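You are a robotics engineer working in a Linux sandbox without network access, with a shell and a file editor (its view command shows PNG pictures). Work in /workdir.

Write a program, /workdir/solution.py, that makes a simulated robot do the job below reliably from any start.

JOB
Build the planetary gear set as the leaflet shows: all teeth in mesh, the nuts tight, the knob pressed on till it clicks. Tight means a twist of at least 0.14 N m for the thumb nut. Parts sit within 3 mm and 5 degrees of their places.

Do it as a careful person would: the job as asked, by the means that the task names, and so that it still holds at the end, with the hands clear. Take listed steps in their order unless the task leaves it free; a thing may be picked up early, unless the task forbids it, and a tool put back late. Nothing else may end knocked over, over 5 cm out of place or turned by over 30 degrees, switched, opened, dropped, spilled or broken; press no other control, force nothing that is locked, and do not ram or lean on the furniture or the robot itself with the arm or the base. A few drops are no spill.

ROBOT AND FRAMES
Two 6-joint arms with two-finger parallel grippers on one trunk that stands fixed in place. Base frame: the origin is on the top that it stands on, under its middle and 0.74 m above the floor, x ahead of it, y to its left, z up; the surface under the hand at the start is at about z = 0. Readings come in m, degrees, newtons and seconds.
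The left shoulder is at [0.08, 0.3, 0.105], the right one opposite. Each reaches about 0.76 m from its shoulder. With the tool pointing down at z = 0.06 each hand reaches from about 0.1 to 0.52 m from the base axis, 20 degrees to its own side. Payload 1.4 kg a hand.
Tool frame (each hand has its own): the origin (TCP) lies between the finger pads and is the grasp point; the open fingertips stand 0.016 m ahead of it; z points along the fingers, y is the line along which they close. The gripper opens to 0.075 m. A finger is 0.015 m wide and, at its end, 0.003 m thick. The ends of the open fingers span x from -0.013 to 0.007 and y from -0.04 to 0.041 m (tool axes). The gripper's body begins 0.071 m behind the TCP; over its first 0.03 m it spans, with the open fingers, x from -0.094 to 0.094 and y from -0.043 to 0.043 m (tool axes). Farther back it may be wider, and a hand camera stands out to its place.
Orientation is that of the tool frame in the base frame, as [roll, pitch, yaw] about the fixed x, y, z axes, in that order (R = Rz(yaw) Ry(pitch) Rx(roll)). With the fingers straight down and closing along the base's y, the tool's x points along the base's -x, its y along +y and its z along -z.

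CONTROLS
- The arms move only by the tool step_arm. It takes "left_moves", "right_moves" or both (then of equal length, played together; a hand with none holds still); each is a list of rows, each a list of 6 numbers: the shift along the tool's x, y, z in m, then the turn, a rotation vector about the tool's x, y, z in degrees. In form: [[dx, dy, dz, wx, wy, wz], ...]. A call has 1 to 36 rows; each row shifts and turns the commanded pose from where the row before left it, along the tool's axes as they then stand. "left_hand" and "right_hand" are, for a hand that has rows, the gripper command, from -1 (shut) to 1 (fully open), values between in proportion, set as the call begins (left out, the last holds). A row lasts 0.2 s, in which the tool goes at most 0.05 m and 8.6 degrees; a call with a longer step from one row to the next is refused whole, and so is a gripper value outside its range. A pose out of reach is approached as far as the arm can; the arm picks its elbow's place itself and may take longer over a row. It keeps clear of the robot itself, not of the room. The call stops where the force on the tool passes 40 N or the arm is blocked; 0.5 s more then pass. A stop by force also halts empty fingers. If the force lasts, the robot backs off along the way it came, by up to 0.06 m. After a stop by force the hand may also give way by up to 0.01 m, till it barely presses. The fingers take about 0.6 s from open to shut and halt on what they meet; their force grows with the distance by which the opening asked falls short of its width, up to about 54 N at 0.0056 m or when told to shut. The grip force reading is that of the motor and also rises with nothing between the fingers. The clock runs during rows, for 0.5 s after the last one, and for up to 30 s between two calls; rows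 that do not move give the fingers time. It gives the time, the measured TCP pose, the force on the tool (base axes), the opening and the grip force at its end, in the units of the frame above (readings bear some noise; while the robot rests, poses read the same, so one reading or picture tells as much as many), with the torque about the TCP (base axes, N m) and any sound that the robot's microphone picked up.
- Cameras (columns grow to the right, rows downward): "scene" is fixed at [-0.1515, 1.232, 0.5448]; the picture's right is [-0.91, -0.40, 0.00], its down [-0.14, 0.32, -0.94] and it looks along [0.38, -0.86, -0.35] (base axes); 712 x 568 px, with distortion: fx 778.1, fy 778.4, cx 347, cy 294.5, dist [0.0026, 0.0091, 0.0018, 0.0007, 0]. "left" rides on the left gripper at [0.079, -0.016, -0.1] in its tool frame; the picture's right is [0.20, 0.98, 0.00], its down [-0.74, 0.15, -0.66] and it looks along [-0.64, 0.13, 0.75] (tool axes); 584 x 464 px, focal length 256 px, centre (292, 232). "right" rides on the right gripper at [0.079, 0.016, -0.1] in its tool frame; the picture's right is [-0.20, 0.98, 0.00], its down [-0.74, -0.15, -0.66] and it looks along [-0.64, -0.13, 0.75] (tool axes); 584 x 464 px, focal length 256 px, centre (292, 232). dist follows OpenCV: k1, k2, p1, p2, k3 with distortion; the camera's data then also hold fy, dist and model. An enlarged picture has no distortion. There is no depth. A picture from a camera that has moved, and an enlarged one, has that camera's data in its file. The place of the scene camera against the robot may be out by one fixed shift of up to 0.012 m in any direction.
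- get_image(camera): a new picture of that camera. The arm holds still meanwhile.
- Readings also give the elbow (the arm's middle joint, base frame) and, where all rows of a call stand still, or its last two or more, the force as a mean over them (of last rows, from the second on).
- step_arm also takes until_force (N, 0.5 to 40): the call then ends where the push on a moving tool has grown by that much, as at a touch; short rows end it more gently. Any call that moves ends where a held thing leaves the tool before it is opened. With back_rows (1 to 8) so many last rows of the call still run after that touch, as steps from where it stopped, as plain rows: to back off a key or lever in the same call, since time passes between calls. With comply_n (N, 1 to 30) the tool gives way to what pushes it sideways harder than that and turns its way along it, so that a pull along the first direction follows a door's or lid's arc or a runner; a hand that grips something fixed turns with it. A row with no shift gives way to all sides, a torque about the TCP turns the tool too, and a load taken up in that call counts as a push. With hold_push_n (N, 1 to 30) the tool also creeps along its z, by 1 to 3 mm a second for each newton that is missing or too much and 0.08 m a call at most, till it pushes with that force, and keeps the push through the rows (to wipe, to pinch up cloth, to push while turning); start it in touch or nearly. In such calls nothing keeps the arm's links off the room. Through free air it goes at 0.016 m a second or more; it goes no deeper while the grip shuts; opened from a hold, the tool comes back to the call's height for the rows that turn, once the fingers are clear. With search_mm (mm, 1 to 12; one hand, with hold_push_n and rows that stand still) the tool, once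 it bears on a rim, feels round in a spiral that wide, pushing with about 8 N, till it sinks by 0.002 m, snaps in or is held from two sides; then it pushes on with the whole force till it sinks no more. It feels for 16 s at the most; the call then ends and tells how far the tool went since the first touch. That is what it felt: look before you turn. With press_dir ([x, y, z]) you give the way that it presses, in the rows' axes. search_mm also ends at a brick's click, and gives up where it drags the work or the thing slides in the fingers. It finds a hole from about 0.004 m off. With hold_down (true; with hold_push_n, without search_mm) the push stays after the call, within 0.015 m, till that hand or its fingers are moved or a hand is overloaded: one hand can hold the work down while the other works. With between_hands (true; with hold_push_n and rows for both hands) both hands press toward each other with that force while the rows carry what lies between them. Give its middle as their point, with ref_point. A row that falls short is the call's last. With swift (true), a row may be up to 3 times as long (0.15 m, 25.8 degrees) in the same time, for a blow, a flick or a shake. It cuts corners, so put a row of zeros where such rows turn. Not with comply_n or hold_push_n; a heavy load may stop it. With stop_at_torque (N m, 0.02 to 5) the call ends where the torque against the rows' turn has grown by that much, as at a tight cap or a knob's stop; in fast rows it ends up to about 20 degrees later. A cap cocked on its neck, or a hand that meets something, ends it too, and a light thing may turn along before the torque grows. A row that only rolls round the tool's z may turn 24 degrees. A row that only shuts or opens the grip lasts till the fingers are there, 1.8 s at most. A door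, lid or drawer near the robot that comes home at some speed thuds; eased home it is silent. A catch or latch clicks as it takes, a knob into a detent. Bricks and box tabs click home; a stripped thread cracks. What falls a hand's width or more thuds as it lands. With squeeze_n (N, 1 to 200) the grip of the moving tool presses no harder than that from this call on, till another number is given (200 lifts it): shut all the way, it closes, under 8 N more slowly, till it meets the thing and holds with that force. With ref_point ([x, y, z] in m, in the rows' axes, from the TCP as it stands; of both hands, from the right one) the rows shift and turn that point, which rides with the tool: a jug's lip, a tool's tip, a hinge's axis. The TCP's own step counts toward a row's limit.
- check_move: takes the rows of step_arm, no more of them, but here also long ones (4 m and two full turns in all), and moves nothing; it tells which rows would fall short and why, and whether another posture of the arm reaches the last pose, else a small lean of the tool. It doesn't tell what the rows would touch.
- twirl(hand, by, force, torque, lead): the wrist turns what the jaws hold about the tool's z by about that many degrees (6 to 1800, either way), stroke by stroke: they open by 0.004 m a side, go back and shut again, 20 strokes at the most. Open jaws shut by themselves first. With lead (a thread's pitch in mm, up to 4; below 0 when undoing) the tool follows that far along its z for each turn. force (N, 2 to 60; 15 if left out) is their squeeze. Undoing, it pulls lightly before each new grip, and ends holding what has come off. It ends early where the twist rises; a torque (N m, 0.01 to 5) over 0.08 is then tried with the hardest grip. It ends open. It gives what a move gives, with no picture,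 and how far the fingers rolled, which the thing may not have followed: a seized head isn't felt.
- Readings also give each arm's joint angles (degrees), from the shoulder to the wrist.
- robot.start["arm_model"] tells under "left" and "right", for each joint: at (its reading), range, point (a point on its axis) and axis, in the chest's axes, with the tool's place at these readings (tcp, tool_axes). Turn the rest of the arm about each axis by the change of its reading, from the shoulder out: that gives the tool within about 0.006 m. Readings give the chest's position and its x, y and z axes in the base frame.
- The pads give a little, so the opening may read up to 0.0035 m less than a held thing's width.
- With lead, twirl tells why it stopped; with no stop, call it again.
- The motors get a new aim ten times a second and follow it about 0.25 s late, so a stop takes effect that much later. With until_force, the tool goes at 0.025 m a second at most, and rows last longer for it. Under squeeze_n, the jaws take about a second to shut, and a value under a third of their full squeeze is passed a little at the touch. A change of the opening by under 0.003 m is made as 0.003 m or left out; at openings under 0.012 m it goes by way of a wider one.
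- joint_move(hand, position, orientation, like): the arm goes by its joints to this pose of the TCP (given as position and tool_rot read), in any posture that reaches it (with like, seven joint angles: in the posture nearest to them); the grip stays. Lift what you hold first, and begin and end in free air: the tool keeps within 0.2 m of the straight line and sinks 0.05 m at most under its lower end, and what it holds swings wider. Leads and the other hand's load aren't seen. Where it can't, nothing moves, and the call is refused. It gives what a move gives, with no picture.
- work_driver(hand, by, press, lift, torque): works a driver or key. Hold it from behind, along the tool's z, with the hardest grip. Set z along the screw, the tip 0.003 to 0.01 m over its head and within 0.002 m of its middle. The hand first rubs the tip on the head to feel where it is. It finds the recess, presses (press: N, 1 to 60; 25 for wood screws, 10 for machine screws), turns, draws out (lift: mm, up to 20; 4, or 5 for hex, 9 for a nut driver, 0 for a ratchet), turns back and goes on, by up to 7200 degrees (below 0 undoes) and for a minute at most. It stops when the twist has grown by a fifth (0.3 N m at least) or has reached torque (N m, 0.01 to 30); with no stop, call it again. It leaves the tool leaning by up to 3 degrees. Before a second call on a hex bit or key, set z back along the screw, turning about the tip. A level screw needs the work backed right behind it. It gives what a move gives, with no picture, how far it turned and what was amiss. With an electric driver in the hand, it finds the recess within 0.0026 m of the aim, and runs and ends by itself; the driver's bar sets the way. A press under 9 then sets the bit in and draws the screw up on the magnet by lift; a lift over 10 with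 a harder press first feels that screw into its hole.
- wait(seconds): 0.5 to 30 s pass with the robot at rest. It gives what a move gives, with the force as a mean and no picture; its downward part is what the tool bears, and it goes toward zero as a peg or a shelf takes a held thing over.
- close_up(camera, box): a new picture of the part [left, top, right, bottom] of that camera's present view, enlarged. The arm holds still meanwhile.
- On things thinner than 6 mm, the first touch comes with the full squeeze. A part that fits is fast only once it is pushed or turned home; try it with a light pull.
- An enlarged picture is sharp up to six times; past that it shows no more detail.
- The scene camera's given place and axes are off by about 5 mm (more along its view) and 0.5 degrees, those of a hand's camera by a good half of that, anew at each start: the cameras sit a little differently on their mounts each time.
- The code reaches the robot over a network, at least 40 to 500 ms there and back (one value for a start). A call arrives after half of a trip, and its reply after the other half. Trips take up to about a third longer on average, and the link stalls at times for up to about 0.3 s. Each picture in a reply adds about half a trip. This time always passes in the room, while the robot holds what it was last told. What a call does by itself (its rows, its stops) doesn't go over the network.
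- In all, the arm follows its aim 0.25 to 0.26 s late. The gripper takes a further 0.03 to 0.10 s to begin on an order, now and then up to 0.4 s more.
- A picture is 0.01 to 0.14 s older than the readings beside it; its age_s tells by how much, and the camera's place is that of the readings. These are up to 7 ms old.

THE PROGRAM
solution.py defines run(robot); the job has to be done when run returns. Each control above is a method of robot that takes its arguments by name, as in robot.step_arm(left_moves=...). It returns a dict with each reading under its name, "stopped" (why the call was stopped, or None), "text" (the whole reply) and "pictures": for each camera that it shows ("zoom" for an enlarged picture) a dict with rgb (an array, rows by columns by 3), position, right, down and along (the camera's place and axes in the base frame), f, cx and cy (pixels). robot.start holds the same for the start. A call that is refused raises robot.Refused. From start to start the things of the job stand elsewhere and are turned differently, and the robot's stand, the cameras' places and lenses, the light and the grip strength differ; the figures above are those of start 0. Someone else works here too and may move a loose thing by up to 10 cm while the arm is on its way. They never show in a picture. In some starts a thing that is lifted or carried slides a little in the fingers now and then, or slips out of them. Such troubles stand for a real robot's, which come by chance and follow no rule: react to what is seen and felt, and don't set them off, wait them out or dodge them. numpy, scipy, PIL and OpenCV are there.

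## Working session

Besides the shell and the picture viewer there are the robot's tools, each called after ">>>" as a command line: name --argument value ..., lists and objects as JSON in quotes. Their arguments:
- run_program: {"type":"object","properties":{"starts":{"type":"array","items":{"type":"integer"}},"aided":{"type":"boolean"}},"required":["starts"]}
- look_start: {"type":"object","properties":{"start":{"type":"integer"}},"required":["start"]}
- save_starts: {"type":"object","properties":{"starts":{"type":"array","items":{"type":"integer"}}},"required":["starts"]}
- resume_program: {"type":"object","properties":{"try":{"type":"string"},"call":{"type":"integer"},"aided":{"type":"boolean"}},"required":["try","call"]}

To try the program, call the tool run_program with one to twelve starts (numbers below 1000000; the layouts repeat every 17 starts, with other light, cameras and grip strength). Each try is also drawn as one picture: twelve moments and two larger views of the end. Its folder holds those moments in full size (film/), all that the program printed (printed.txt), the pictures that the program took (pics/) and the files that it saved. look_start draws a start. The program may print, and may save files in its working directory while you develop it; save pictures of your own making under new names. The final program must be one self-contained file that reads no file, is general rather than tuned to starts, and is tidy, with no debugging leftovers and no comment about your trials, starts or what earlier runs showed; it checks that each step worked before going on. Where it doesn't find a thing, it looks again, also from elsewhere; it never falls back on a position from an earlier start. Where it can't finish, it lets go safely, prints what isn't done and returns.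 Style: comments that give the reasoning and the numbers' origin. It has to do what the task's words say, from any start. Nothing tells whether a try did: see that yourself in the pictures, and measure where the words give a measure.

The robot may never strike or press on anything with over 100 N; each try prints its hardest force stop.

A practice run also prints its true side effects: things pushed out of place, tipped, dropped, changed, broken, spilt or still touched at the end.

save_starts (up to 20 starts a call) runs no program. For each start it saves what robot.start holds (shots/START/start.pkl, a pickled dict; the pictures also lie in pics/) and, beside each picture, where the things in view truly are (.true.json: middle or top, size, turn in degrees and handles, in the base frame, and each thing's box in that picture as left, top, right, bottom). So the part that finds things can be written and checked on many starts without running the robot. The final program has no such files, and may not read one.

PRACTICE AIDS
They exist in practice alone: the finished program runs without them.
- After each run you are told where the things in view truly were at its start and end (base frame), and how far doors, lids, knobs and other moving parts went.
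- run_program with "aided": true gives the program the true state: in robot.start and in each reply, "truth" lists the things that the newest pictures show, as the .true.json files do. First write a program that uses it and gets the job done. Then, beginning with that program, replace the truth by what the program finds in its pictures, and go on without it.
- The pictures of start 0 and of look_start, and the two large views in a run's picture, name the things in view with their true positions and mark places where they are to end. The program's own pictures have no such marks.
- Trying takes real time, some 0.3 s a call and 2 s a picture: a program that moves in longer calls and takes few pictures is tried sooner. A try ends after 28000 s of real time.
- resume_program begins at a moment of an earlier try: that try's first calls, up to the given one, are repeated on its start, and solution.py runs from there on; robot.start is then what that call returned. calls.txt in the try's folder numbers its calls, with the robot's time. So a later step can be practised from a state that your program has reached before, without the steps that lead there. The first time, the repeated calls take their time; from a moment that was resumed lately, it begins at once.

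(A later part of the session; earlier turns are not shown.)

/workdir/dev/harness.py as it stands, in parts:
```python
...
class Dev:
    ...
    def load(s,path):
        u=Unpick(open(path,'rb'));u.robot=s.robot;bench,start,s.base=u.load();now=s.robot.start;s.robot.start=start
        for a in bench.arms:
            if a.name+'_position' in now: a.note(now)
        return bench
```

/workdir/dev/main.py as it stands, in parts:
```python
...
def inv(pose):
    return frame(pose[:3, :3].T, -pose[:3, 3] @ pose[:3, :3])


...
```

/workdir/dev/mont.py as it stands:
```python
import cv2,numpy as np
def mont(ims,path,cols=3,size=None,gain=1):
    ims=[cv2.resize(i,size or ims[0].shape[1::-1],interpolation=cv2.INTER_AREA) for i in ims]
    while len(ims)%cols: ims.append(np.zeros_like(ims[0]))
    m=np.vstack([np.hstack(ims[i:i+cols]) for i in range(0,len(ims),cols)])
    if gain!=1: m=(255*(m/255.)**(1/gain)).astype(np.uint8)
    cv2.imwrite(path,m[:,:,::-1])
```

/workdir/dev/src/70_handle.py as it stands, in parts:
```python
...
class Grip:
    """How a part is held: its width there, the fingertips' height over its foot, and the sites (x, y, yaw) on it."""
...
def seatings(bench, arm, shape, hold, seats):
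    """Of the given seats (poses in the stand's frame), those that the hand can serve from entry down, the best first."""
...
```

```bash
cd /workdir/dev; cat src/45_blobs.py src/50_bench.py src/55_calib.py src/60_world.py
```

```text
# ---------------------------------------------------------------- finding things on the wood
# Colours are logarithms of ratios (red/green, green/blue) and of brightness, taken relative to the
# wood around: that cancels each camera's cast and exposure, and most shadows.


def log_colours(rgb):
    red, green, blue = np.log(cv2.GaussianBlur(rgb.astype(np.float32), (0, 0), 0.8) + 8).transpose(2, 0, 1)
    return np.dstack([red - green, green - blue, green])


def wood_tint(pictures):
    """The commonest warm colour in these pictures."""
    colours = np.vstack([log_colours(picture.rgb[::6, ::6]).reshape(-1, 3) for picture in pictures])
    warm = colours[(colours[:, 0] + colours[:, 1] > 0.33) & (colours[:, 2] > 4.2)]
    return np.median(warm, 0)


def hull_of(mask):
    corners = cv2.findNonZero(mask.astype(np.uint8))
    return mask if corners is None else cv2.fillConvexPoly(np.zeros(mask.shape, np.uint8), cv2.convexHull(corners), 1) > 0


class Blobs:
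    """Splits a picture into bare wood and patches of other colours."""

    def __init__(self, picture, tint):
        self.picture = picture
        colours = log_colours(picture.rgb) - tint.astype(np.float32)
        small = cv2.resize(colours, None, fx=1 / 8, fy=1 / 8, interpolation=cv2.INTER_AREA)
        woody = ((np.abs(small - (0, 0, 0.1)) < (0.09, 0.14, 0.7)).all(2)).astype(np.float32)[..., None]
        spread = np.clip(picture.f / 250, 2, 8)
        around = cv2.GaussianBlur(small * woody, (0, 0), spread) / (cv2.GaussianBlur(woody, (0, 0), spread)[..., None] + 0.02)
        self.colours = colours - cv2.resize(around, tuple(picture.size))
        red, yellow, light = self.colours.transpose(2, 0, 1)
        self.hues = {"red": red > 0.35, "yellow": (yellow > 0.35) & (red < 0.35), "teal": red < -0.45}
        other = (red + yellow < -0.15) | (light < -0.62) | (red > 0.35) | (yellow > 0.35)
        hand = picture.silhouette(Body(*hand_groups(picture.tool, picture.width)))
        self.clear = cv2.dilate(hand, np.ones((3, 3)), iterations=int(picture.f / 30)) == 0
        self.other = cv2.morphologyEx(other.astype(np.uint8), cv2.MORPH_CLOSE, np.ones((3, 3))) & self.clear
        self.wood = self.clear & (self.other == 0)
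        self.border = cv2.erode(self.clear.astype(np.uint8), np.ones((3, 3)), borderValue=0) == 0
        self.pale = red + yellow < -0.08

    def patches(self):
        """Filled masks of the patches that are no smaller than a spacer and no larger than the stand."""
        for contour in cv2.findContours(self.other, cv2.RETR_EXTERNAL, cv2.CHAIN_APPROX_SIMPLE)[0]:
            if len(contour) > 4:
                footprint = self.picture.ground(contour[:, 0])[:, :2].astype(np.float32)
                if 0.7e-4 < cv2.contourArea(footprint) < 0.045 and norm(footprint - self.picture.arm.base, axis=1).max() < 1:
                    yield cv2.drawContours(np.zeros_like(self.other), [contour], 0, 1, -1) > 0

    def candidates(self, patch):
        """The kinds that a patch of this colour may be."""
        coloured = (self.other[patch] > 0).sum()
        for hue, mask in self.hues.items():
            if mask[patch].sum() > 0.45 * coloured:
                return [shape for shape in PARTS if shape.colour == hue]
        light = np.median(self.colours[patch][:, 2])
        return [STAND, CARRIER, BEARING] + [SHORT, NUT] * bool(light < -0.45) + [LONG] * bool(light > -0.5)

    def match(self, patch, shape):
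        """Lays the shape's outline on the patch; gives their overlap (0 to 1) and the shape's pose."""
        picture, best = self.picture, (0, None)
        if shape is CARRIER:
            patch = patch & (self.other > 0)
        if shape is RING:
            patch = hull_of(patch) & self.clear
        rows, columns = np.nonzero(patch)
        level = np.vstack([solid.corners for solid in shape.solids])[:, 2].min() / 2 + shape.height / 2
        middle = picture.ground([columns.mean(), rows.mean()], level)
        for yaw in {STAND: rad(np.arange(0, 90, 10)), CARRIER: rad(np.arange(0, 120, 12))}.get(shape, [0]):
            place = middle[:2]
            for _ in range(4 if shape in (STAND, RING) else 2):
                outline = picture.silhouette(Body((shape.solids, standing(*place, 0, yaw)))) > 0
                outline = (hull_of(outline) if shape is RING else outline) & self.clear
                moments = cv2.moments(outline.astype(np.uint8), True)
                if not 0.35 < moments["m00"] / len(rows) < 3:
                    return best
                centre = np.array([moments["m10"], moments["m01"]]) / moments["m00"]
                place = place + (middle - picture.ground(centre, level))[:2]
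            common = np.count_nonzero(outline & patch)
            best = max(best, (common / (moments["m00"] + len(rows) - common), standing(*place, 0, yaw)), key=lambda match: match[0])
        return best

    def share_in_view(self, shape, pose):
        pixels = self.picture.project(act(pose, np.vstack([solid.points for solid in shape.solids])))
        inside = pixels[self.picture.contains(pixels, 4)].astype(int)
        return self.clear[inside[:, 1], inside[:, 0]].sum() / len(pixels)

    def things(self):
        """Shape, pose and overlap of what the patches most likely are. Only large things may be partly out of view."""
        for patch in self.patches():
            cut = (patch & self.border).any()
            shapes = [shape for shape in self.candidates(patch) if not cut or shape in (STAND, RING)]
            matches = [(*self.match(patch, shape), shape) for shape in shapes]
            if LONG in shapes:  # its flank mirrors the wood: it may show as only a little paler, or not at all
                near = cv2.dilate(patch.astype(np.uint8), np.ones((3, 3)), iterations=int(np.sqrt(patch.sum()) / 2)) > 0
                matches.append((*self.match(patch | self.pale & near, LONG), LONG))
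                if np.percentile(self.colours[patch][:, 2], 60) > 0:
                    matches.append((*self.match(patch, LONG_TOP), LONG))
            overlap, pose, shape = max(matches, key=lambda match: match[0], default=(0, None, None))
            if overlap > (0.7 if cut else 0.5) and self.share_in_view(shape, pose) > 0.45:
                yield shape, pose, overlap


# ---------------------------------------------------------------- what stands where, and free paths


class Thing:
    def __init__(self, shape, pose):
        self.shape, self.pose = shape, pose
        self.votes = {}  # evidence for each kind that it may be
        self.weight = 0.0

    @property
    def place(self):
        return self.pose[:2, 3]

    def add(self, shape, pose, weight):
        self.votes[shape] = self.votes.get(shape, 0) + weight
        self.shape = max(self.votes, key=self.votes.get)
        self.weight += weight
        self.pose = self.pose @ shift(*act(inv(self.pose), pose[:3, 3]) * weight / self.weight)


def gather(sightings):
    """Merges sightings (shape, pose, weight) that lie close together into things, the best attested first."""
    things = []
    for shape, pose, weight in sorted(sightings, key=lambda sighting: -sighting[2]):
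        def gap(thing):
            return norm(thing.place - pose[:2, 3]) / (0.012 + 0.7 * min(shape.radius, thing.shape.radius))
        thing = min(things, key=gap, default=None)
        if thing is None or gap(thing) > 1:
            thing = Thing(shape, pose)
            things.append(thing)
        thing.add(shape, pose, weight)
    return sorted(things, key=lambda thing: -thing.weight)


class TableMap:
    """The table from above in cells of 5 mm: how often each was seen, as bare wood, and as printed paper."""

    CELL, CORNER, SIZE = 0.005, np.array([-0.2, -1.0]), (260, 400)

    def __init__(self):
        cells = np.moveaxis(np.indices(self.SIZE), 0, -1)
        self.points = np.dstack([self.CORNER + cells * self.CELL, np.zeros(self.SIZE)])
        self.layers = np.zeros(self.SIZE + (3,), np.float32)

    def add(self, blobs):
        picture, light = blobs.picture, blobs.colours[..., 2]
        strokes = cv2.medianBlur(light, 5) - cv2.blur(light, (9, 9)) < -0.12
        paper = (blobs.other > 0) & (light > -0.7) & (blobs.colours[..., :2].sum(2) > -0.6)
        printed = paper & (cv2.blur((strokes & ~blobs.wood).astype(np.float32), (41, 41)) > 0.03)
        layers = np.dstack([blobs.clear, blobs.wood, printed]).astype(np.float32)
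        layers = cv2.remap(layers, picture.project(self.points).astype(np.float32), None, cv2.INTER_NEAREST)
        # Errors of the camera's tilt grow with the square of the range, so near views count for more.
        self.layers += layers / (norm(self.points - picture.camera[:3, 3], axis=2)[..., None] / 0.5) ** 4

    def shares(self, places):
        """Shares of wood and of print at these places; none where the table was never seen."""
        cells = ((places - self.CORNER) / self.CELL)[..., ::-1].astype(np.float32)
        layers = cv2.remap(self.layers, cells.reshape(-1, cells.shape[-2], 2), None, cv2.INTER_LINEAR)
        return (layers[..., 1:] / (layers[..., :1] + 1e-3)).reshape(places.shape)

    def leaflet(self, stand):
        """The leaflet's foot line: print behind it, wood before it and beside it. It faces the stand."""
        across = np.linspace(-0.48, 0.48, 13) * LEAFLET_WIDTH
        face = np.array([(x, y) for x in (0.004, 0.015, 0.04, 0.09) for y in across])
        front = np.array([(x, y) for x in (-0.006, -0.015, -0.03) for y in across])
        sides = np.array([(x, way * y * LEAFLET_WIDTH) for x in (0.005, 0.02) for y in (0.52, 0.55, 0.6) for way in (-1, 1)])

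        def score(places, yaw):
            wood, printed = np.moveaxis(self.shares(places[:, None] + spun(np.vstack([face, front, sides]), yaw)), 2, 0)
            behind, before, beside = np.split(wood, np.cumsum([len(face), len(front)]), axis=1)
            return printed[:, :len(face)].mean(1) - behind.mean(1) + before.mean(1) + beside.mean(1)

        def grid(span, step):
            return np.array(list(itertools.product(np.arange(-span, span + step / 2, step), repeat=2)))

        best = -np.inf, None, None
        for yaw in rad(np.arange(-90, 91, 4)):
            places = stand + spun(grid(0.3, 0.012) + (0.4, 0), yaw)
            scores = score(places, yaw)
            best = max(best, (scores.max(), places[scores.argmax()], yaw), key=lambda found: found[0])
        for yaw in best[2] + rad(np.arange(-4, 4.1, 1)):
            places = best[1] + grid(0.018, 0.003)
            scores = score(places, yaw)
            best = max(best, (scores.max(), places[scores.argmax()], yaw), key=lambda found: found[0])
        return standing(*best[1], 0, best[2]) if best[0] > 1.6 else None


class Room:
    """Measures how clear one arm, with its fingers at this width and this load, is of the given obstacles."""

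    def __init__(self, arm, obstacles, width, load=None):
        self.arm, self.obstacles = arm, Body(*obstacles)
        groups = hand_groups(np.eye(4), width) + [(CAMERA, np.eye(4))]
        self.bulk = Body(*groups[2:]).points
        self.hand = Body(*groups, *([(load.shape.solids, load.pose)] if load else []))

    def gap(self, q, limit=0.03):
        """Least distance from any obstacle, and of the hand's body from the table, up to limit."""
        frames = links(self.arm.side, q + self.arm.offset)
        tool = frames[-1] @ self.arm.skew
        points = [act(tool, self.hand.points)] + [act(pose, link[0].points) for pose, link in zip(frames[1:], LINKS[1:])]
        gap = min(limit, act(tool, self.bulk)[:, 2].min())
        gap = self.obstacles.distance(np.vstack(points), gap) if gap > 0 else gap
        return self.hand.distance(act(inv(tool), self.obstacles.points), gap) if gap > 0 else gap

    def height(self, q):
        return act(self.arm.pose_at(q), self.hand.points)[:, 2].min()

    def route(self, goal):
        """Joint-space legs to the goal that keep clear of everything and stay above the loose parts."""
        start = self.arm.q
        gap = min(0.025, self.gap(start), self.gap(goal)) - 0.003
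        height = min(0.08, self.height(start), self.height(goal)) - 0.004

        def detours(q):
            raised = [q - rad([0, lift, 0, 0, 0, 0]) for lift in (8, 16)]
            return [[]] + [[via] for via in raised + [tucked(q)]] + [[raised[0], tucked(q)]]

        def clear(a, b):
            count = 2 + int(np.abs((b - a) * (0.5, 0.5, 0.4, 0.25, 0.2, 0.15)).sum() / 0.015)
            shares = sorted(np.arange(1, count + 1) / count, key=lambda share: abs(share - 0.5))
            return all(self.height(q) > height and self.gap(q, gap + 0.001) > gap for q in a + np.outer(shares, b - a))

        paths = [out + back[::-1] + [goal] for out in detours(start) for back in detours(goal)]
        known = {}
        for path in sorted(paths, key=lambda path: np.abs(np.diff([start] + path, axis=0)).sum()):
            for a, b in zip([start] + path, path):
                key = a.tobytes(), b.tobytes()
                known[key] = known[key] if key in known else clear(a, b)
                if not known[key]:
                    break
            else:
                return path
        return None


def tucked(q):
    """The arm drawn in over its own foot, the hand 0.25 m up: above the parts and short of the leaflet."""
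    return np.r_[q[0], rad([-30, 102, 80, 90]), q[5]]



PARKED = tucked(rad([-90, 0, 0, 0, 0, 0]))

# ---------------------------------------------------------------- calibration
# The hands lie some degrees from where they are read. Constant errors of the joint readings and a small
# skew of the hand explain that to about 0.8 mm and 0.25 degrees; views of the stand reveal them.

LOOSE = (0.02, 0.02, 0.04, 0.06, 0.06, 0.15)  # doubt about a pose seen with an uncalibrated arm


def calibrate(arms, fits):
    """Sets the arms' errors so that all these fits of the stand agree, and gives the stand's pose."""
    first = standing(*fits[0].pose[:2, 3], 0, yaw_of(fits[0].pose))
    floor = np.diag(np.square([0.0008] * 3 + [0.004] * 3))
    weights = [np.linalg.cholesky(np.linalg.inv(4 * np.linalg.inv(fit.information + np.eye(6)) + floor)).T for fit in fits]
    doubt = np.tile([0.035] * 6 + [0.002] * 3 + [0.007] * 3, len(arms))

    def misses(x):
        for arm, errors in zip(arms, x[3:].reshape(-1, 12)):
            arm.offset, arm.skew = errors[:6], to_pose(errors[6:])
        view = inv(first @ standing(x[0], x[1], 0, x[2]))
        return np.concatenate([weight @ to_vector(view @ fit.pose) for weight, fit in zip(weights, fits)] + [x[3:] / doubt])

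    start = np.concatenate([np.zeros(3)] + [np.r_[arm.offset, to_vector(arm.skew)] for arm in arms])
    x = least_squares(misses, start, x_scale=0.01, loss="soft_l1", f_scale=2, max_nfev=15).x
    misses(x)
    return first @ standing(x[0], x[1], 0, x[2])


def fit_stand_anyhow(picture, pose, cover=()):
    """The square plate leaves four ways for the posts to stand: all are fitted, the best first."""
    fits = [Fit(picture, STAND, pose @ turn(2, k * TAU / 4), LOOSE, cover, reach=0.02) for k in range(4)]
    fits = [Fit(picture, STAND, fit.pose, LOOSE, cover, reach=0.005) for fit in fits]
    return sorted(fits, key=lambda fit: -fit.quality)



def measure_mount(arm):
    """Finds the open fingertips in their own camera, which sits some millimetres off its given place."""
    shape, doubt = jaws_shape(arm.width), [0.003] * 3 + [0.001] * 3
    picture = photograph(arm, act(arm.pose, shape.lines[:, :3] * (1.5, 1.25, 1.5)))
    fit = Fit(picture, shape, picture.tool, doubt, None, search=0.008, reach=0.004)
    fit = Fit(picture, shape, fit.pose, doubt, None)
    if fit.quality > arm.mount_quality:
        # The camera stays where the calibration has it; it is the tool that moves.
        arm.skew, arm.mount, arm.mount_quality = arm.skew @ arm.mount @ fit.seen, inv(fit.seen), fit.quality


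def telling_views(arm, room, stand, count):
    """Joint angles for views of the stand, each picked for what it adds to the knowledge of the arm's errors."""
    sight = np.array([0, -0.45, 1]) / np.hypot(0.45, 1)  # the part of the picture above the fingertips
    views, chance = [], np.random.default_rng(0)
    for _ in range(4000):
        rotation = hand_pose((0, 0, 0), chance.uniform(0, TAU), chance.uniform(-0.3, 0.8)) @ turn(0, chance.uniform(-0.5, 0.5))
        distance = chance.uniform(0.2, 0.3 + 0.4 * norm(stand[:2, 3] - arm.base))
        pose = frame(position=stand[:3, 3] + 0.03 * UP - act(rotation @ arm.mount, distance * sight)) @ rotation
        q = arm.joints(pose, rad(8)) if pose[2, 3] > 0.13 and len(views) < 120 else None
        if q is not None and room.gap(q, 0.04) >= 0.04:
            seen = inv(stand) @ arm.pose_at(q)
            nudged = [arm.pose_at(q + 1e-4 * unit) for unit in np.eye(6)]
            nudged += [arm.pose_at(q) @ to_pose(1e-4 * unit) for unit in np.eye(6)]
            nudged += [standing(*1e-4 * unit) @ arm.pose_at(q) for unit in np.eye(4)[[0, 1, 3]]]
            slopes = np.array([to_vector(inv(stand) @ other @ inv(seen)) for other in nudged]).T / 1e-4
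            views.append((q, slopes / np.array([0.0008] * 3 + [0.004] * 3)[:, None] * min(1, 0.27 / distance)))
    known, picked = np.diag(1 / np.square([0.035] * 6 + [0.002] * 3 + [0.007] * 3 + [0.1] * 3)), []
    while views and len(picked) < count:
        q, slopes = views.pop(int(np.argmax([np.linalg.slogdet(known + slopes.T @ slopes)[1] for _, slopes in views])))
        known += slopes.T @ slopes
        picked.append(q)
    return sorted(picked, key=lambda q: q[5])


# ---------------------------------------------------------------- the bench as a whole


class Bench:
    """What is known of the bench, and the arms' ways across it."""

    def __init__(self, robot):
        self.arms = [Arm(robot, name) for name in ("left", "right")]
        self.stand = self.leaflet = None
        self.loose = []  # things on the table
        self.built = []  # things on the stand, with poses in the stand's frame
        self.table, self.tints = TableMap(), {}

    def work(self):
        """The stand and what is on it."""
        return [(STAND.solids, self.stand)] + [(thing.shape.solids, self.stand @ thing.pose) for thing in self.built]

    def room(self, arm, width, load=None, without=None):
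        obstacles = [(TRUNK, np.eye(4))] + self.work() + [(LEAFLET, self.leaflet)] * (self.leaflet is not None)
        obstacles += [(thing.shape.solids, thing.pose) for thing in self.loose if thing is not without]
        other = next(other for other in self.arms if other is not arm)
        obstacles += list(zip(LINKS, links(other.side, other.q + other.offset))) + hand_groups(other.pose, other.width)
        return Room(arm, obstacles, width, load)

    def travel(self, arm, q, load=None, opening=None):
        path = self.room(arm, max(arm.width, opening or 0), load).route(q)
        if path is None:
            raise Trouble("the %s arm has no free way" % arm.name)
        stopped = arm.follow(path, rest=1, opening=opening)
        if stopped:
            raise Trouble("the %s arm was stopped: %s" % (arm.name, stopped))

    def park(self, arm):
        if norm(arm.q - PARKED) > 0.1:
            self.travel(arm, PARKED)

    def sweep(self, arm):
        """Pictures of the arm's side of the table, from high over its foot, looking left and then right of it."""
        pictures = []
        for roll, azimuths in ((-100, range(-90, 52, 20)), (80, range(70, -72, -20))):
            for azimuth in azimuths:
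                arm.follow([tucked(rad([azimuth, 0, 0, 0, 0, roll]))], rest=1)
                tiles = [arm.robot.close_up(camera=arm.name, box=[x, 0, x + 292, 232])["pictures"]["zoom"] for x in (0, 292)]
                pictures.append(Picture(arm, {**tiles[0], "rgb": np.hstack([tile["rgb"] for tile in tiles])}))
        arm.follow([PARKED])
        self.tints[arm.name] = wood_tint(pictures)
        return pictures

    def blobs(self, picture):
        return Blobs(picture, self.tints[picture.arm.name])

    def chart(self, pictures):
        """Maps the table, the leaflet and the loose parts from these pictures."""
        self.table, sightings = TableMap(), []
        for picture in pictures:
            blobs = self.blobs(picture)
            self.table.add(blobs)
            sightings += self.sightings(blobs)
        self.leaflet = self.table.leaflet(self.stand[:2, 3])
        self.loose = gather(sightings)

    def sightings(self, blobs):
        eye = blobs.picture.camera[:3, 3]
        return [(shape, pose, overlap ** 4 * min(1, (0.45 / norm(pose[:3, 3] - eye)) ** 4))
                for shape, pose, overlap in blobs.things()
                if shape is not STAND and norm(pose[:2, 3] - blobs.picture.arm.base) < 0.85
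                and np.abs(act(inv(self.stand), pose[:3, 3])).max() > 0.08]

    def survey(self):
        """Finds everything, and with the stand as a gauge, the errors of both arms."""
        for arm in self.arms:
            measure_mount(arm)
            arm.follow([tucked(arm.q * (1, 0, 0, 0, 0, 0)), PARKED])
        pictures = [picture for arm in self.arms for picture in self.sweep(arm)]
        fits = [fit_stand_anyhow(picture, pose)[0] for picture in pictures
                for shape, pose, _ in self.blobs(picture).things() if shape is STAND]
        fits = sorted([fit for fit in fits if fit.quality > 0.75], key=lambda fit: -fit.quality * fit.count)
        if not fits:
            raise Trouble("the stand is not to be seen")
        fits = [fit for fit in fits if (np.abs(to_vector(inv(fits[0].pose) @ fit.pose)) < [0.15] * 3 + [0.4] * 3).all()]
        self.stand = calibrate(self.arms, fits)
        self.arms.sort(key=lambda arm: norm(arm.base - self.stand[:2, 3]))
        self.chart(pictures)
        for arm in self.arms:
            for q in telling_views(arm, self.room(arm, FULL_OPENING), self.stand, 8):
                self.travel(arm, q)
                if arm.mount_quality < 0.9:
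                    measure_mount(arm)
                known = sum(fit.picture.arm is arm for fit in fits) > 1
                picture = photograph(arm, surroundings(STAND, self.stand, 0.01 if known else 0.06))
                fit = Fit(picture, STAND, self.stand, LOOSE, search=0.02 if known else 0.06, reach=0.01)
                fit = Fit(picture, STAND, fit.pose, LOOSE, reach=0.003)
                LOG('view', arm.name, fit=fit)
                if fit.quality > 0.7:
                    fits.append(fit)
                    self.stand = calibrate(self.arms, fits)
            self.park(arm)
        self.chart(pictures)
```

```bash
cd /workdir/dev; cat src/70_handle.py harness.py show.py build.sh; cat ../solution.py; ls; ls ../runs | tail -20
```

```text
# ---------------------------------------------------------------- picking up and putting down


class Grip:
    """How a part is held: its width there, the fingertips' height over its foot, and the sites (x, y, yaw) on it."""

    def __init__(self, width, height, sites=None):
        self.width, self.height = width, height
        self.sites = sites or [(0, 0, yaw) for yaw in rad(np.arange(0, 360, 15))]

    def tool(self, site, tilt):
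        """The tool's pose in the part's frame. A tilted hand stands on the camera-side corner of its fingertips."""
        x, y, yaw = site
        behind = 0.0068 * (1 - tilt / rad(60))
        return standing(x, y, self.height, yaw) @ shift(-behind, 0, 0) @ turn(1, np.pi - tilt) @ shift(-0.0075, 0, -TIP)


GRIPS = {
    SHORT: Grip(0.016, 0.0015),
    BEARING: Grip(0.022, 0.001),
    PLANET: Grip(0.029, 0.014),
    SUN: Grip(0.018, 0.02),
    RING: Grip(0.013, 0.0025, [(*polar(0.0612, angle), angle + way * TAU / 4) for angle in rad(np.arange(0, 360, 15)) for way in (-1, 1)]),
    LONG: Grip(0.0146, 0.017),
    CARRIER: Grip(0.022, 0.001, [(*polar(0.03, angle), angle) for angle in POST_ANGLES]),
    NUT: Grip(0.026, 0.004),
    KNOB: Grip(0.042, 0.030),
}
PLAY = 0.012  # how much wider than a part the fingers stand when they come down round it
TILTS = rad([0, 10, 20, 30, 40, 50])
LOOK_BACK = shift(0, 0, -0.05)


def levelled(pose):
    return standing(*pose[:3, 3], yaw_of(pose))


def grasps(bench, arm, thing, tilts):
    """Ways (site, tilt) for this arm to take the thing, the best first: upright, roomy and near."""
    grip, found = GRIPS[thing.shape], []
    room = bench.room(arm, grip.width + PLAY, without=thing)
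    for tilt in tilts:
        for site in grip.sites:
            tool = thing.pose @ grip.tool(site, tilt)
            low, high = arm.joints(tool, rad(6)), arm.joints(tool @ LOOK_BACK, rad(6))
            if low is not None and high is not None:
                gap = min(room.gap(low, 0.015), room.gap(high, 0.015))
                if gap > 0.003:
                    found.append((tilt / rad(10) - gap / 0.005 + 0.3 * abs(low[5]), site, tilt))
        if len(found) > 3:
            break
    return [way[1:] for way in sorted(found, key=lambda way: way[0])]


def sight(bench, arm, thing, search):
    """Fits a loose part in an enlarged picture. The table's level is known to some 1.5 mm."""
    shape = thing.shape
    picture = photograph(arm, surroundings(shape, thing.pose, search + 0.002))
    doubt = (0.01, 0.01, 0.0015, 0.005, 0.005, 0.2 if shape.period else 1e-4)
    turns = np.arange(0, shape.period, shape.period / 4) if shape.period and shape is not CARRIER and search > 0.005 else [0]
    fits = [Fit(picture, shape, thing.pose @ turn(2, angle), doubt, search=search) for angle in turns]
    fit = max(fits, key=lambda fit: fit.quality)
    LOG('sight', shape.name, (fit.pose[:3, 3] - thing.pose[:3, 3]) * 1e3, 'z', fit.pose[2, 3] * 1e3, fit=fit)
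    return fit


def pick(bench, arm, thing, site, tilt):
    """Takes the thing off the table; gives it as a load, with its pose in the tool's frame."""
    grip = GRIPS[thing.shape]
    hold = grip.tool(site, tilt)
    yaw = yaw_of(thing.pose)
    bench.travel(arm, arm.joints(thing.pose @ hold @ LOOK_BACK), opening=grip.width + PLAY)
    thing.pose = levelled(sight(bench, arm, thing, 0.015).pose)
    aim = standing(*thing.pose[:3, 3], yaw if thing.shape is not CARRIER else yaw_of(thing.pose)) @ hold
    arm.glide(aim @ shift(0, 0, -0.005 - thing.shape.height + grip.height))
    thing.pose = levelled(sight(bench, arm, thing, 0.003).pose)
    aim = standing(*thing.pose[:3, 3], yaw if thing.shape is not CARRIER else yaw_of(thing.pose)) @ hold
    arm.glide(aim)
    arm.settle(aim, 0.001, 0.001, 3)
    LOG('at grasp', (arm.pose[:3, 3] - aim[:3, 3]) * 1e3, arm.force)
    arm.grip(0)
    load = Thing(thing.shape, inv(arm.pose) @ thing.pose)
    LOG('closed', arm.width * 1e3, arm.reply[arm.name + '_grip_force'], (arm.pose[:3, 3] - aim[:3, 3]) * 1e3, arm.force)
    load.pose[1, 3] = inv(hold)[1, 3]
    bench.loose.remove(thing)
    LOG('lift', arm.glide(arm.pose @ LOOK_BACK), arm.width * 1e3)
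    inspect(arm, load)
    return load


def inspect(arm, load, picture=None):
    """Finds how the load lies in the fingers."""
    picture = picture or photograph(arm, surroundings(load.shape, arm.pose @ load.pose, 0.004))
    doubt = (0.001, 0.001, 0.001, 0.01, 0.01, 0.1 if load.shape.period else 1e-4)
    fit = Fit(picture, load.shape, picture.tool @ load.pose, doubt, search=0.002)
    seen = inv(picture.tool) @ fit.pose
    LOG('held', load.shape.name, (seen[:3, 3] - load.pose[:3, 3]) * 1e3, np.degrees(load.pose[:3, :3] @ to_vector(inv(load.pose) @ seen)[3:]), fit=fit)
    load.pose = seen
    return fit


def seatings(bench, arm, shape, hold, seats):
    """Of the given seats (poses in the stand's frame), those that the hand can serve from entry down, the best first."""
    room, found = bench.room(arm, GRIPS[shape].width + 0.005), []
    for seat in seats:
        path = [arm.joints(shift(0, 0, z - seat[2, 3]) @ bench.stand @ seat @ hold, rad(5)) for z in np.linspace(POST_TOP + 0.012, seat[2, 3], 4)]
        if all(q is not None for q in path):
            gap = min(room.gap(q, 0.006) for q in path)
            if gap > 0.0005:
                found.append((0.3 * abs(path[0][5]) - gap / 0.002, seat))
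    return [seat for _, seat in sorted(found, key=lambda way: way[0])]


def view_stand(bench, arm, load=None):
    """The stand's pose as this arm sees it from where it is: its remaining errors cancel near here."""
    picture = photograph(arm, surroundings(STAND, bench.stand, -0.02))
    cover = bench.work()[1:] + ([(load.shape.solids, arm.pose @ load.pose)] if load else [])
    fit = Fit(picture, STAND, bench.stand, (0.003, 0.003, 0.002, 0.004, 0.004, 0.01), cover, search=0.004)
    LOG('stand', to_vector(inv(bench.stand) @ fit.pose) * 1e3, fit=fit)
    return fit


def mount(bench, arm, load, seats, gates):
    seat = seatings(bench, arm, load.shape, inv(load.pose), seats)[0]
    stand = bench.stand

    def at(z, twist=0.0):
        return stand @ shift(0, 0, z - seat[2, 3]) @ seat @ turn(2, twist) @ inv(load.pose)

    def height():
        return (inv(stand) @ arm.pose @ load.pose)[2, 3]

    def log(word, z):
        LOG(word, z * 1e3, 'at', (inv(stand) @ arm.pose @ load.pose)[:3, 3] * 1e3 - np.r_[seat[:2, 3] * 1e3, 0], 'F', arm.force, arm.torque * 10, arm.width * 1e3, arm.reply['stopped'] or '')

    bench.travel(arm, arm.joints(at(POST_TOP + 0.012)), load)
    for gate in gates:
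        arm.glide(at(gate + 0.008), 0.01)
        stand = view_stand(bench, arm, load).pose
        inspect(arm, load)
        arm.settle(at(gate + 0.004), 0.0006, 0.0015)
        log('above', gate + 0.004)
        if load.shape in (NUT, KNOB):
            return seat, stand, at, log
        for attempt in range(4):
            arm.glide(at(gate - 0.008), 0.004, 2)
            log('down', gate - 0.008)
            if height() < gate - 0.0035:
                break
            LOG('blocked', picture=photograph(arm, surroundings(load.shape, arm.pose @ load.pose, 0.01)))
            z = height()
            swing = min(0.25, 0.004 / load.shape.radius)
            arm.follow([arm.joints(at(z - 0.002, k * swing)) for k in (1, -1, 1, -1, 0)], 0.003, 2)
            log('wiggled', z - 0.002)
            if height() < gate - 0.0035:
                break
            arm.glide(at(gate + 0.008), 0.01)
            arm.settle(at(gate + 0.004), 0.0006, 0.0015)
        else:
            raise Trouble('blocked')
    for _ in range(3):
        arm.glide(at(seat[2, 3] - 0.002), 0.008, 2)
        log('seat', seat[2, 3])
        if height() < seat[2, 3] + 0.001:
            break
    let_go(bench, arm, load, seat, stand)


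def let_go(bench, arm, load, seat, stand):
    seat = standing(*seat[:3, 3], yaw_of(inv(stand) @ arm.pose @ load.pose))
    arm.grip(GRIPS[load.shape].width + 0.005)
    arm.glide(shift(0, 0, max(POST_TOP, seat[2, 3] + load.shape.height) + 0.01 - seat[2, 3] - GRIPS[load.shape].height) @ arm.pose)
    picture = photograph(arm, surroundings(load.shape, stand @ seat, 0.012))
    fit = Fit(picture, load.shape, stand @ seat, (0.001, 0.001, 0.003, 0.01, 0.01, 0.2), bench.work(), search=0.002)
    LOG('placed', to_vector(inv(stand @ seat) @ fit.pose) * 1e3, fit=fit)
    bench.built.append(Thing(load.shape, seat))


def choose(bench, shape, seats):
    """The best way to bring a part of this kind to one of these seats: arm, thing, site, tilt."""
    things = [thing for thing in bench.loose if thing.shape is shape]
    for tilt in TILTS:
        for arm in bench.arms:
            for thing in sorted(things, key=lambda thing: norm(thing.place - arm.base)):
                for site, _ in grasps(bench, arm, thing, [tilt])[:1]:
                    if seatings(bench, arm, shape, GRIPS[shape].tool(GRIPS[shape].sites[0], tilt), seats):
                        return arm, thing, site, tilt
    raise Trouble('no way')
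"""Development harness: records calls, logs fits, saves checkpoints for resume_program."""
import sys,os,pickle,time,traceback,io
sys.path.insert(0,'/workdir/dev')
import numpy as np,cv2
import main
from rec import Recorder
from sv import draw
class Pick(pickle.Pickler):
    def persistent_id(s,o):
        if isinstance(o,Recorder): return 'robot'
        if isinstance(o,main.Shape) and getattr(main,NAMES.get(id(o),''),None) is o: return NAMES[id(o)]
NAMES={id(v):k for k,v in vars(main).items() if isinstance(v,main.Shape)}
class Unpick(pickle.Unpickler):
    def persistent_load(s,p): return s.robot if p=='robot' else getattr(main,p)
def fmt(w):
    if isinstance(w,np.ndarray): return np.array2string(w,precision=1,suppress_small=True,max_line_width=200)
    if isinstance(w,(float,np.floating)): return '%.3g'%w
    return str(w)
class Dev:
    def __init__(s,robot):
        s.robot=Recorder(robot);s.log=open('log.txt','w');s.k=0;main.LOG=s.LOG;s.base=0;os.makedirs('fits',exist_ok=True);s.cpu=time.process_time()
    def LOG(s,*w,fit=None,picture=None):
        t='%d '%(s.robot.n+s.base)+' '.join(fmt(x) for x in w)
        if fit is not None or picture is not None:
            s.k+=1;name='fits/%03d_%s'%(s.k,str(w[0]).replace(' ','_'));im=None
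            for f in (fit if isinstance(fit,list) else [fit] if fit is not None else []):
                im=draw(f,1,im);t+=' q%.2f n%d'%(f.quality,f.count)
                s.robot.mark(what='fit',tag=w,shape=f.shape.name,seen=f.seen,f=f.picture.f,centre=f.picture.centre,quality=f.quality,tool=f.picture.tool,camera=f.picture.camera,width=f.picture.width,k=s.k)
            cv2.imwrite(name+'.jpg',(picture.rgb if im is None else im)[:,:,::-1],[cv2.IMWRITE_JPEG_QUALITY,92]);t+=' #%d'%s.k
        print(t,file=s.log,flush=True)
    def save(s,bench,**more):
        n=s.robot.n+s.base
        if hasattr(bench,'pictures'): keep,bench.pictures=bench.pictures,[]
        Pick(open('state%d.pkl'%n,'wb')).dump((bench,s.robot.start,n));s.LOG('checkpoint',n)
    def load(s,path):
        u=Unpick(open(path,'rb'));u.robot=s.robot;bench,start,s.base=u.load();now=s.robot.start;s.robot.start=start
        for a in bench.arms:
            if a.name+'_position' in now: a.note(now)
        return bench
import sys,glob,cv2
from mont import mont
d=glob.glob('/workdir/runs/*'+sys.argv[1])[-1] if not sys.argv[1].startswith('/') else sys.argv[1]
ks=[]
for a in sys.argv[2].split(','):
    ks+=list(range(int(a.split('-')[0]),int(a.split('-')[-1])+1))
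ims=[]
for k in ks:
    for f in glob.glob(d+'/fits/%03d_*'%k):
        im=cv2.resize(cv2.imread(f)[:,:,::-1],(584,464));cv2.putText(im,f.split('/')[-1][:-4],(4,20),0,.7,(255,255,0),2);ims.append(im)
c=int(sys.argv[3]) if len(sys.argv)>3 else 3
mont(ims,'/workdir/dev/a.png',c,size=(min(584,1600//c),min(464,1271//c)),gain=1.4)
cat /workdir/dev/src/*.py > /workdir/dev/main.py
import sys; sys.path.insert(0,'/workdir/dev')
from harness import *
from main import *
def run(robot):
    D=Dev(robot);b=Bench(D.robot);b.survey();D.save(b)
    b.loose=[t for t in b.loose if t.weight>.3 or t.shape is LONG and t.weight>.2]
    C=[(0,0)];Y=rad(np.arange(0,360,15))
    for shape,z,places,gates in((SHORT,.014,POSTS,[POST_TOP]),(BEARING,.022,POSTS,[POST_TOP]),(PLANET,.022,POSTS,[.029]),(SUN,.022,C,[PIN_TOP,.034]),(RING,.022,C,[.034]),(LONG,.029,POSTS,[POST_TOP]),(CARRIER,.055,C,[POST_TOP]),(NUT,.063,POSTS,[POST_TOP]),(KNOB,.052,C,[.063])):
        for post in places:
            seats=[standing(*post,z,y) for y in (rad([0,120,240]) if shape is CARRIER else Y)]
            a,t,site,tilt=choose(b,shape,seats);D.LOG('====',shape.name,a.name,t.place*1e3,np.degrees([site[2],tilt]))
            for o in b.arms:
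                if o is not a: b.park(o)
            load=pick(b,a,t,site,tilt)
            r=mount(b,a,load,seats,gates)
            if shape is NUT:
                seat,stand,at,log=r;D.save(b)
                a.glide(at(.070),.003,2);log('nut on',.07);inspect(a,load)
                for i in range(14):
                    R=a.note(D.robot.twirl(hand=a.name,by=360,force=15,torque=.25,lead=1.25));D.LOG(R['text'][:400].split('\nt:')[0]);log('twirl',0)
                    pic=photograph(a,surroundings(NUT,stand@seat,.01));g=stand@seat;g[2,3]=(a.pose@load.pose)[2,3]
                    f=max([Fit(pic,NUT,g@turn(2,k*NUT.period/3),(.0005,.0005,.003,.01,.01,.2),search=.002) for k in range(3)],key=lambda f:f.quality);D.LOG('nut z',(inv(stand)@f.pose)[2,3]*1e3,fit=f)
                    if R['stopped'] or 'twist' in R['text'][:300]: break
                let_go(b,a,load,seat,stand)
            if shape is KNOB:
                seat,stand,at,log=r;D.save(b)
                for i in range(10):
                    a.glide(shift(0,0,-.005)@a.pose,.003,2);log('knob',0);D.LOG(a.reply['text'][:150].split('\nt:')[0])
                    if a.reply['stopped'] or 'click' in a.reply['text']: break
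                inspect(a,load);a.glide(shift(0,0,.0008*a.force[2])@a.pose,.005,2);log('eased',0)
                let_go(b,a,load,seat,stand)
            D.save(b)
    for a in b.arms: b.park(a)
__pycache__
a.png
b.png
base.py
build.sh
cal.pkl
calib.pkl
dims.py
evalsv.py
fit0.py
harness.py
k3.py
kin.py
kinerr.py
kinerr2.py
kinerr_g.py
last.sh
m0.png
m12.png
m6.png
main.py
maps.pkl
mktruth.py
mont.py
rec.py
show.py
src
standfit.py
survey.py
sv.py
t.py
truth.pkl
012_start8
013_start10
013_start11
013_start12
013_start13
013_start14
013_start15
013_start16
013_start9
014_start0
014_start1
014_start10
014_start16
015_start0
016_start0
017_start0
018_start0
018_start14
018_start3
018_start6
```

View /workdir/start0/pics/000_scene.png

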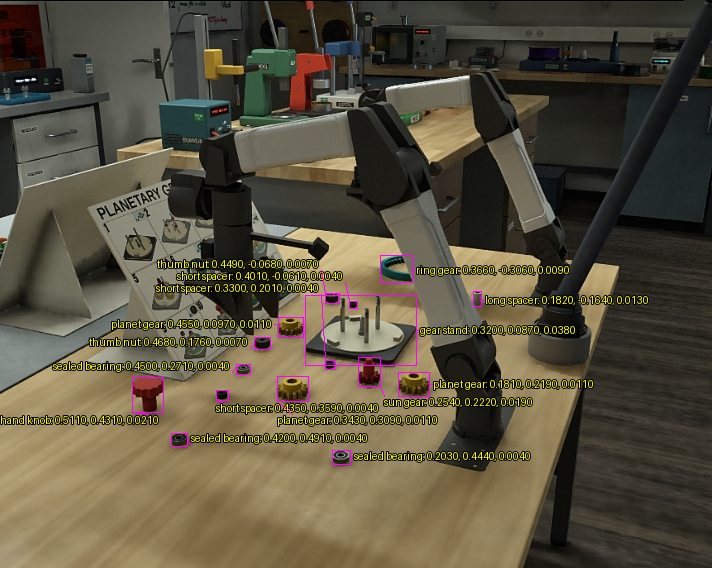

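```bash
cd /workdir/dev; python - <<'E'
import re
p='src/70_handle.py';s=open(p).read()
s=s.replace("LONG: Grip(0.0146, 0.017)","LONG: Grip(0.0146, 0.0185)")
s=s.replace("def seatings(bench, arm, shape, hold, seats):","def seatings(bench, arm, shape, hold, seats, least=0.001):")
s=s.replace("if gap > 0.0005:","if gap > least:")
s=s.replace("inv(load.pose), seats)[0]","inv(load.pose), seats, -0.003)[0]")
open(p,'w').write(s)
E
sh build.sh; cat ../runs/018_start14/log.txt | sed -n 17,60p
```

```text
136 checkpoint 136
136 ==== short spacer left [353. 207.] [345.   0.]
138 sight short spacer [-1.3  0.4 -1.3] z -1.27 q0.97 n105 #17
140 sight short spacer [ 0.3  0.1 -0.1] z -1.4 q0.86 n105 #18
142 at grasp [-0.2  0.3 -0.6] [-1.2  0.6 -0.7]
143 closed 14.3 51.1 [-0.5  0.6 -0.4] [-0.7  0.  -0.2]
144 lift None 14.3
145 held short spacer [-0.1  0.4  0.8] [ 0.8  0.7 -0. ] q0.61 n69 #19
148 stand [-1.9 -1.6 -0.2 -4.5 -2.2 -4. ] q0.87 n386 #20
149 held short spacer [ 0.1 -0.1 -0.1] [0.4 0.7 0. ] q0.59 n69 #21
153 above 80 at [-0.1 -0.1 79. ] F [ 0.7 -0.4 -0.3] [-0.1  0.   0.1] 14.3 
154 down 68 at [ 0.   0.3 70.1] F [ 0.7 -0.2  0.2] [0.3 0.2 0.3] 14.3 
155 seat 14 at [ 0.3  0.6 13.9] F [-0.6  0.7  0.8] [-0.1  0.3  0. ] 14.3 
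158 placed [-0.1 -0.8  0.4 -0.4 -4.9 -0.7] q0.92 n92 #22
158 checkpoint 158
158 ==== short spacer left [216.4 -66.9] [300.   0.]
160 sight short spacer [-1.6  1.6  1. ] z 1.05 q0.70 n105 #23
162 sight short spacer [-0.9 -0.3  0.4] z 1.46 q0.69 n104 #24
163 at grasp [ 0.1 -0.3 -0.7] [ 0.3  0.3 -0.3]
164 closed 14.3 50.4 [-0.  -0.8 -0.9] [ 0.8 -1.1  1. ]
165 lift None 14.3
166 held short spacer [-0.4  0.4  0.8] [ 0.2  1.2 -0. ] q0.67 n69 #25
169 stand [-1.6 -0.9 -0.3 -5.4 -1.8 -1.5] q0.90 n449 #26
170 held short spacer [ 0.2 -0.  -0.2] [ 0.1  0.6 -0. ] q0.68 n69 #27
171 above 80 at [ 0.1  0.2 79.7] F [-0.2 -0.9  0.3] [ 0.2 -0.2  0.2] 14.3 
172 down 68 at [ 0.1  0.5 68.1] F [ 0.6 -0.6  0.8] [ 0.4  0.4 -0.2] 14.3 
173 seat 14 at [ 0.3  1.1 19. ] F [ 0.3 -0.4  7.4] [-2.9 -3.4  0.3] 14.3 
174 seat 14 at [ 0.8  0.8 18.1] F [-0.4 -0.2 10.4] [-3.7 -4.8 -0.3] 14.3 
175 seat 14 at [ 0.7  0.7 17.7] F [-2.8  2.4 12.4] [-5.8 -6.9  0.4] 14.3 
178 placed [ -1.5  -0.2  -0.   -5.1  -3.7 -39.3] q0.87 n91 #28
178 checkpoint 178
178 ==== short spacer left [425.   81.6] [285.   0.]
180 sight short spacer [ 0.5  1.6 -0.7] z -0.685 q0.66 n105 #29
182 sight short spacer [-0.3  0.1  0.2] z -0.489 q0.68 n104 #30
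183 at grasp [-0.  -0.3 -0.9] [ 0.3 -0.2  1. ]
184 closed 14.3 51.9 [ 0.1 -0.3 -1.2] [-1.5  0.9  0.1]
185 lift None 14.3
186 held short spacer [0.6 0.3 0.7] [ 0.   1.2 -0. ] q0.63 n70 #31
189 stand [-0.1 -2.   0.4 -6.5 -5.8 -5.3] q0.90 n465 #32
190 held short spacer [-0.1  0.   0.2] [ 0.1  0.6 -0. ] q0.64 n70 #33
195 above 80 at [ 0.8  0.6 79.8] F [ 1.3 -0.4  0.5] [-0.1  0.1 -0.1] 14.3 
196 down 68 at [-0.6  0.9 68.1] F [ 1.6 -1.3  0.6] [0.1 0.2 0.1] 14.3 
197 seat 14 at [-0.4  1.3 14.6] F [-0.3 -0.1  0.8] [ 0.3 -0.4 -0.4] 14.3 
200 placed [ -0.4  -0.3  -0.4  -5.3  -2.6 -25. ] q0.88 n91 #34
```

>>> run_program --starts '[0,7,11]' --aided true

```text
start 0: the program crashed; ended at 279 s after 195 calls; force stops 0; side effects: none; picture: runs/019_start0/film.png
truly, at the start (base frame, m): gear stand middle [0.32, 0.087, 0.038], turned -87.0 degrees; short spacer middle [0.435, 0.359, 0.004], turned -168.0 degrees; sealed bearing middle [0.42, 0.491, 0.004], turned 102.0 degrees; planet gear middle [0.343, 0.309, 0.011], turned -128.0 degrees; sun gear middle [0.254, 0.222, 0.019], turned 26.0 degrees; short spacer middle [0.33, 0.201, 0.004], turned 150.0 degrees; sealed bearing middle [0.203, 0.444, 0.004], turned -86.0 degrees; ring gear middle [0.366, -0.306, 0.009], turned 55.0 degrees; planet gear middle [0.181, 0.219, 0.011], turned -20.0 degrees; short spacer middle [0.401, -0.061, 0.004], turned -57.0 degrees; sealed bearing middle [0.45, 0.271, 0.004], turned 144.0 degrees; planet gear middle [0.455, 0.097, 0.011], turned 20.0 degrees; long spacer middle [0.182, -0.164, 0.013], turned 70.0 degrees; thumb nut middle [0.449, -0.068, 0.007], turned -129.0 degrees; thumb nut middle [0.468, 0.176, 0.007], turned 72.0 degrees; hand knob middle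 [0.511, 0.431, 0.021], turned -164.0 degrees
truly, at the end (base frame, m): gear stand middle [0.32, 0.087, 0.038], turned -87.0 degrees; short spacer middle [0.396, 0.415, 0.004], turned -168.0 degrees; sealed bearing middle [0.42, 0.491, 0.004], turned 102.0 degrees; planet gear middle [0.343, 0.309, 0.011], turned -128.0 degrees; sun gear middle [0.254, 0.222, 0.019], turned 26.0 degrees; long spacer middle [0.247, -0.126, 0.013], turned 120.0 degrees; short spacer middle [0.356, 0.089, 0.018], turned 63.0 degrees; sealed bearing middle [0.203, 0.444, 0.004], turned -86.0 degrees; ring gear middle [0.366, -0.306, 0.009], turned 55.0 degrees; planet gear middle [0.181, 0.219, 0.011], turned -20.0 degrees; long spacer middle [0.274, -0.174, 0.013], turned 106.0 degrees; short spacer middle [0.401, -0.061, 0.004], turned -57.0 degrees; sealed bearing middle [0.45, 0.271, 0.004], turned 144.0 degrees; planet gear middle [0.455, 0.097, 0.011], turned 20.0 degrees; carrier plate middle [0.168, 0.018, 0.004], turned 15.0 degrees; thumb nut middle [0.449, -0.068, 0.007], turned -129.0 degrees
Traceback (most recent call last):
  File "solution.py", line 15, in run
    r=mount(b,a,load,seats,gates)
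  File "/workdir/dev/main.py", line 1221, in mount
    raise Trouble('blocked')
main.Trouble: blocked

start 7: the program ran to its end; ended at 2323 s after 618 calls; force stops 0; side effects: none; picture: runs/019_start7/film.png
truly, at the start (base frame, m): gear stand middle [0.372, 0.195, 0.038], turned 176.0 degrees; sealed bearing middle [0.188, 0.299, 0.004], turned 151.0 degrees; planet gear middle [0.385, 0.343, 0.011], turned -97.0 degrees; sun gear middle [0.423, 0.595, 0.019], turned -83.0 degrees; long spacer middle [0.281, 0.048, 0.013], turned 82.0 degrees; short spacer middle [0.151, 0.169, 0.004], turned -89.0 degrees; sealed bearing middle [0.213, 0.423, 0.004], turned -107.0 degrees; ring gear middle [0.408, -0.209, 0.009], turned 14.0 degrees; planet gear middle [0.128, 0.454, 0.011], turned -156.0 degrees; short spacer middle [0.312, 0.538, 0.004], turned 98.0 degrees; sealed bearing middle [0.437, 0.479, 0.004], turned 30.0 degrees; planet gear middle [0.268, 0.335, 0.011], turned 108.0 degrees; long spacer middle [0.487, -0.038, 0.013], turned -114.0 degrees; carrier plate middle [0.354, 0.025, 0.004], turned -97.0 degrees; thumb nut middle [0.225, 0.164, 0.007], turned 73.0 degrees; thumb nut middle [0.231, 0.226, 0.007], turned 65.0 degrees
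truly, at the end (base frame, m): gear stand middle [0.373, 0.195, 0.038], turned 177.0 degrees; planet gear middle [0.343, 0.215, 0.033], turned -135.0 degrees; sun gear middle [0.373, 0.195, 0.041], turned 164.0 degrees; long spacer middle [0.405, 0.212, 0.042], turned 111.0 degrees; ring gear middle [0.374, 0.195, 0.031], turned 43.0 degrees; planet gear middle [0.371, 0.16, 0.033], turned 123.0 degrees; long spacer middle [0.371, 0.159, 0.042], turned -68.0 degrees; sealed bearing middle [0.343, 0.215, 0.025], turned -119.0 degrees; planet gear middle [0.405, 0.212, 0.033], turned 70.0 degrees; long spacer middle [0.343, 0.215, 0.042], turned -101.0 degrees; carrier plate middle [0.381, 0.199, 0.059], turned -63.0 degrees; thumb nut middle [0.405, 0.212, 0.078], turned -60.0 degrees; thumb nut middle [0.371, 0.159, 0.078], turned -118.0 degrees; thumb nut middle [0.343, 0.215, 0.075], turned 30.0 degrees; hand knob middle [0.372, 0.195, 0.074], turned 132.0 degrees

start 11: the program crashed; ended at 505 s after 313 calls; force stops 8, the hardest at 45 N; side effects: wg base is still touched; picture: runs/019_start11/film.png
truly, at the start (base frame, m): gear stand middle [0.31, 0.164, 0.038], turned -97.0 degrees; short spacer middle [0.429, 0.22, 0.004], turned 124.0 degrees; sealed bearing middle [0.407, 0.279, 0.004], turned -174.0 degrees; planet gear middle [0.458, 0.528, 0.011], turned 19.0 degrees; sun gear middle [0.34, 0.515, 0.019], turned -22.0 degrees; short spacer middle [0.445, 0.078, 0.004], turned -42.0 degrees; sealed bearing middle [0.365, 0.434, 0.004], turned -56.0 degrees; ring gear middle [0.39, -0.171, 0.009], turned 170.0 degrees; planet gear middle [0.403, 0.348, 0.011], turned -108.0 degrees; long spacer middle [0.265, -0.132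, 0.013], turned -51.0 degrees; short spacer middle [0.449, 0.162, 0.004], turned -167.0 degrees; sealed bearing middle [0.262, 0.387, 0.004], turned 108.0 degrees; planet gear middle [0.243, 0.322, 0.011], turned 96.0 degrees; long spacer middle [0.11, 0.098, 0.013], turned -127.0 degrees; carrier plate middle [0.124, -0.126, 0.004], turned 7.0 degrees; thumb nut middle [0.152, 0.289, 0.007], turned -72.0 degrees
truly, at the end (base frame, m): gear stand middle [0.311, 0.164, 0.038], turned -97.0 degrees; short spacer middle [0.346, 0.159, 0.018], turned 151.0 degrees; sealed bearing middle [0.289, 0.135, 0.026], turned 152.0 degrees; planet gear middle [0.458, 0.528, 0.011], turned 19.0 degrees; sun gear middle [0.34, 0.515, 0.019], turned -22.0 degrees; short spacer middle [0.289, 0.135, 0.018], turned 14.0 degrees; sealed bearing middle [0.297, 0.197, 0.026], turned -73.0 degrees; ring gear middle [0.39, -0.171, 0.009], turned 170.0 degrees; planet gear middle [0.403, 0.348, 0.011], turned -108.0 degrees; long spacer middle [0.265, -0.132, 0.013], turned -51.0 degrees; short spacer middle [0.296, 0.196, 0.018], turned -124.0 degrees; sealed bearing middle [0.347, 0.16, 0.026], turned 58.0 degrees; planet gear middle [0.208, 0.269, 0.011], turned 93.0 degrees; long spacer middle [0.11, 0.098, 0.013], turned -127.0 degrees; carrier plate middle [0.124, -0.126, 0.004], turned 7.0 degrees; thumb nut middle [0.152, 0.289, 0.007], turned -72.0 degrees
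Traceback (most recent call last):
  File "solution.py", line 15, in run
    r=mount(b,a,load,seats,gates)
  File "/workdir/dev/main.py", line 1221, in mount
    raise Trouble('blocked')
main.Trouble: blocked
```

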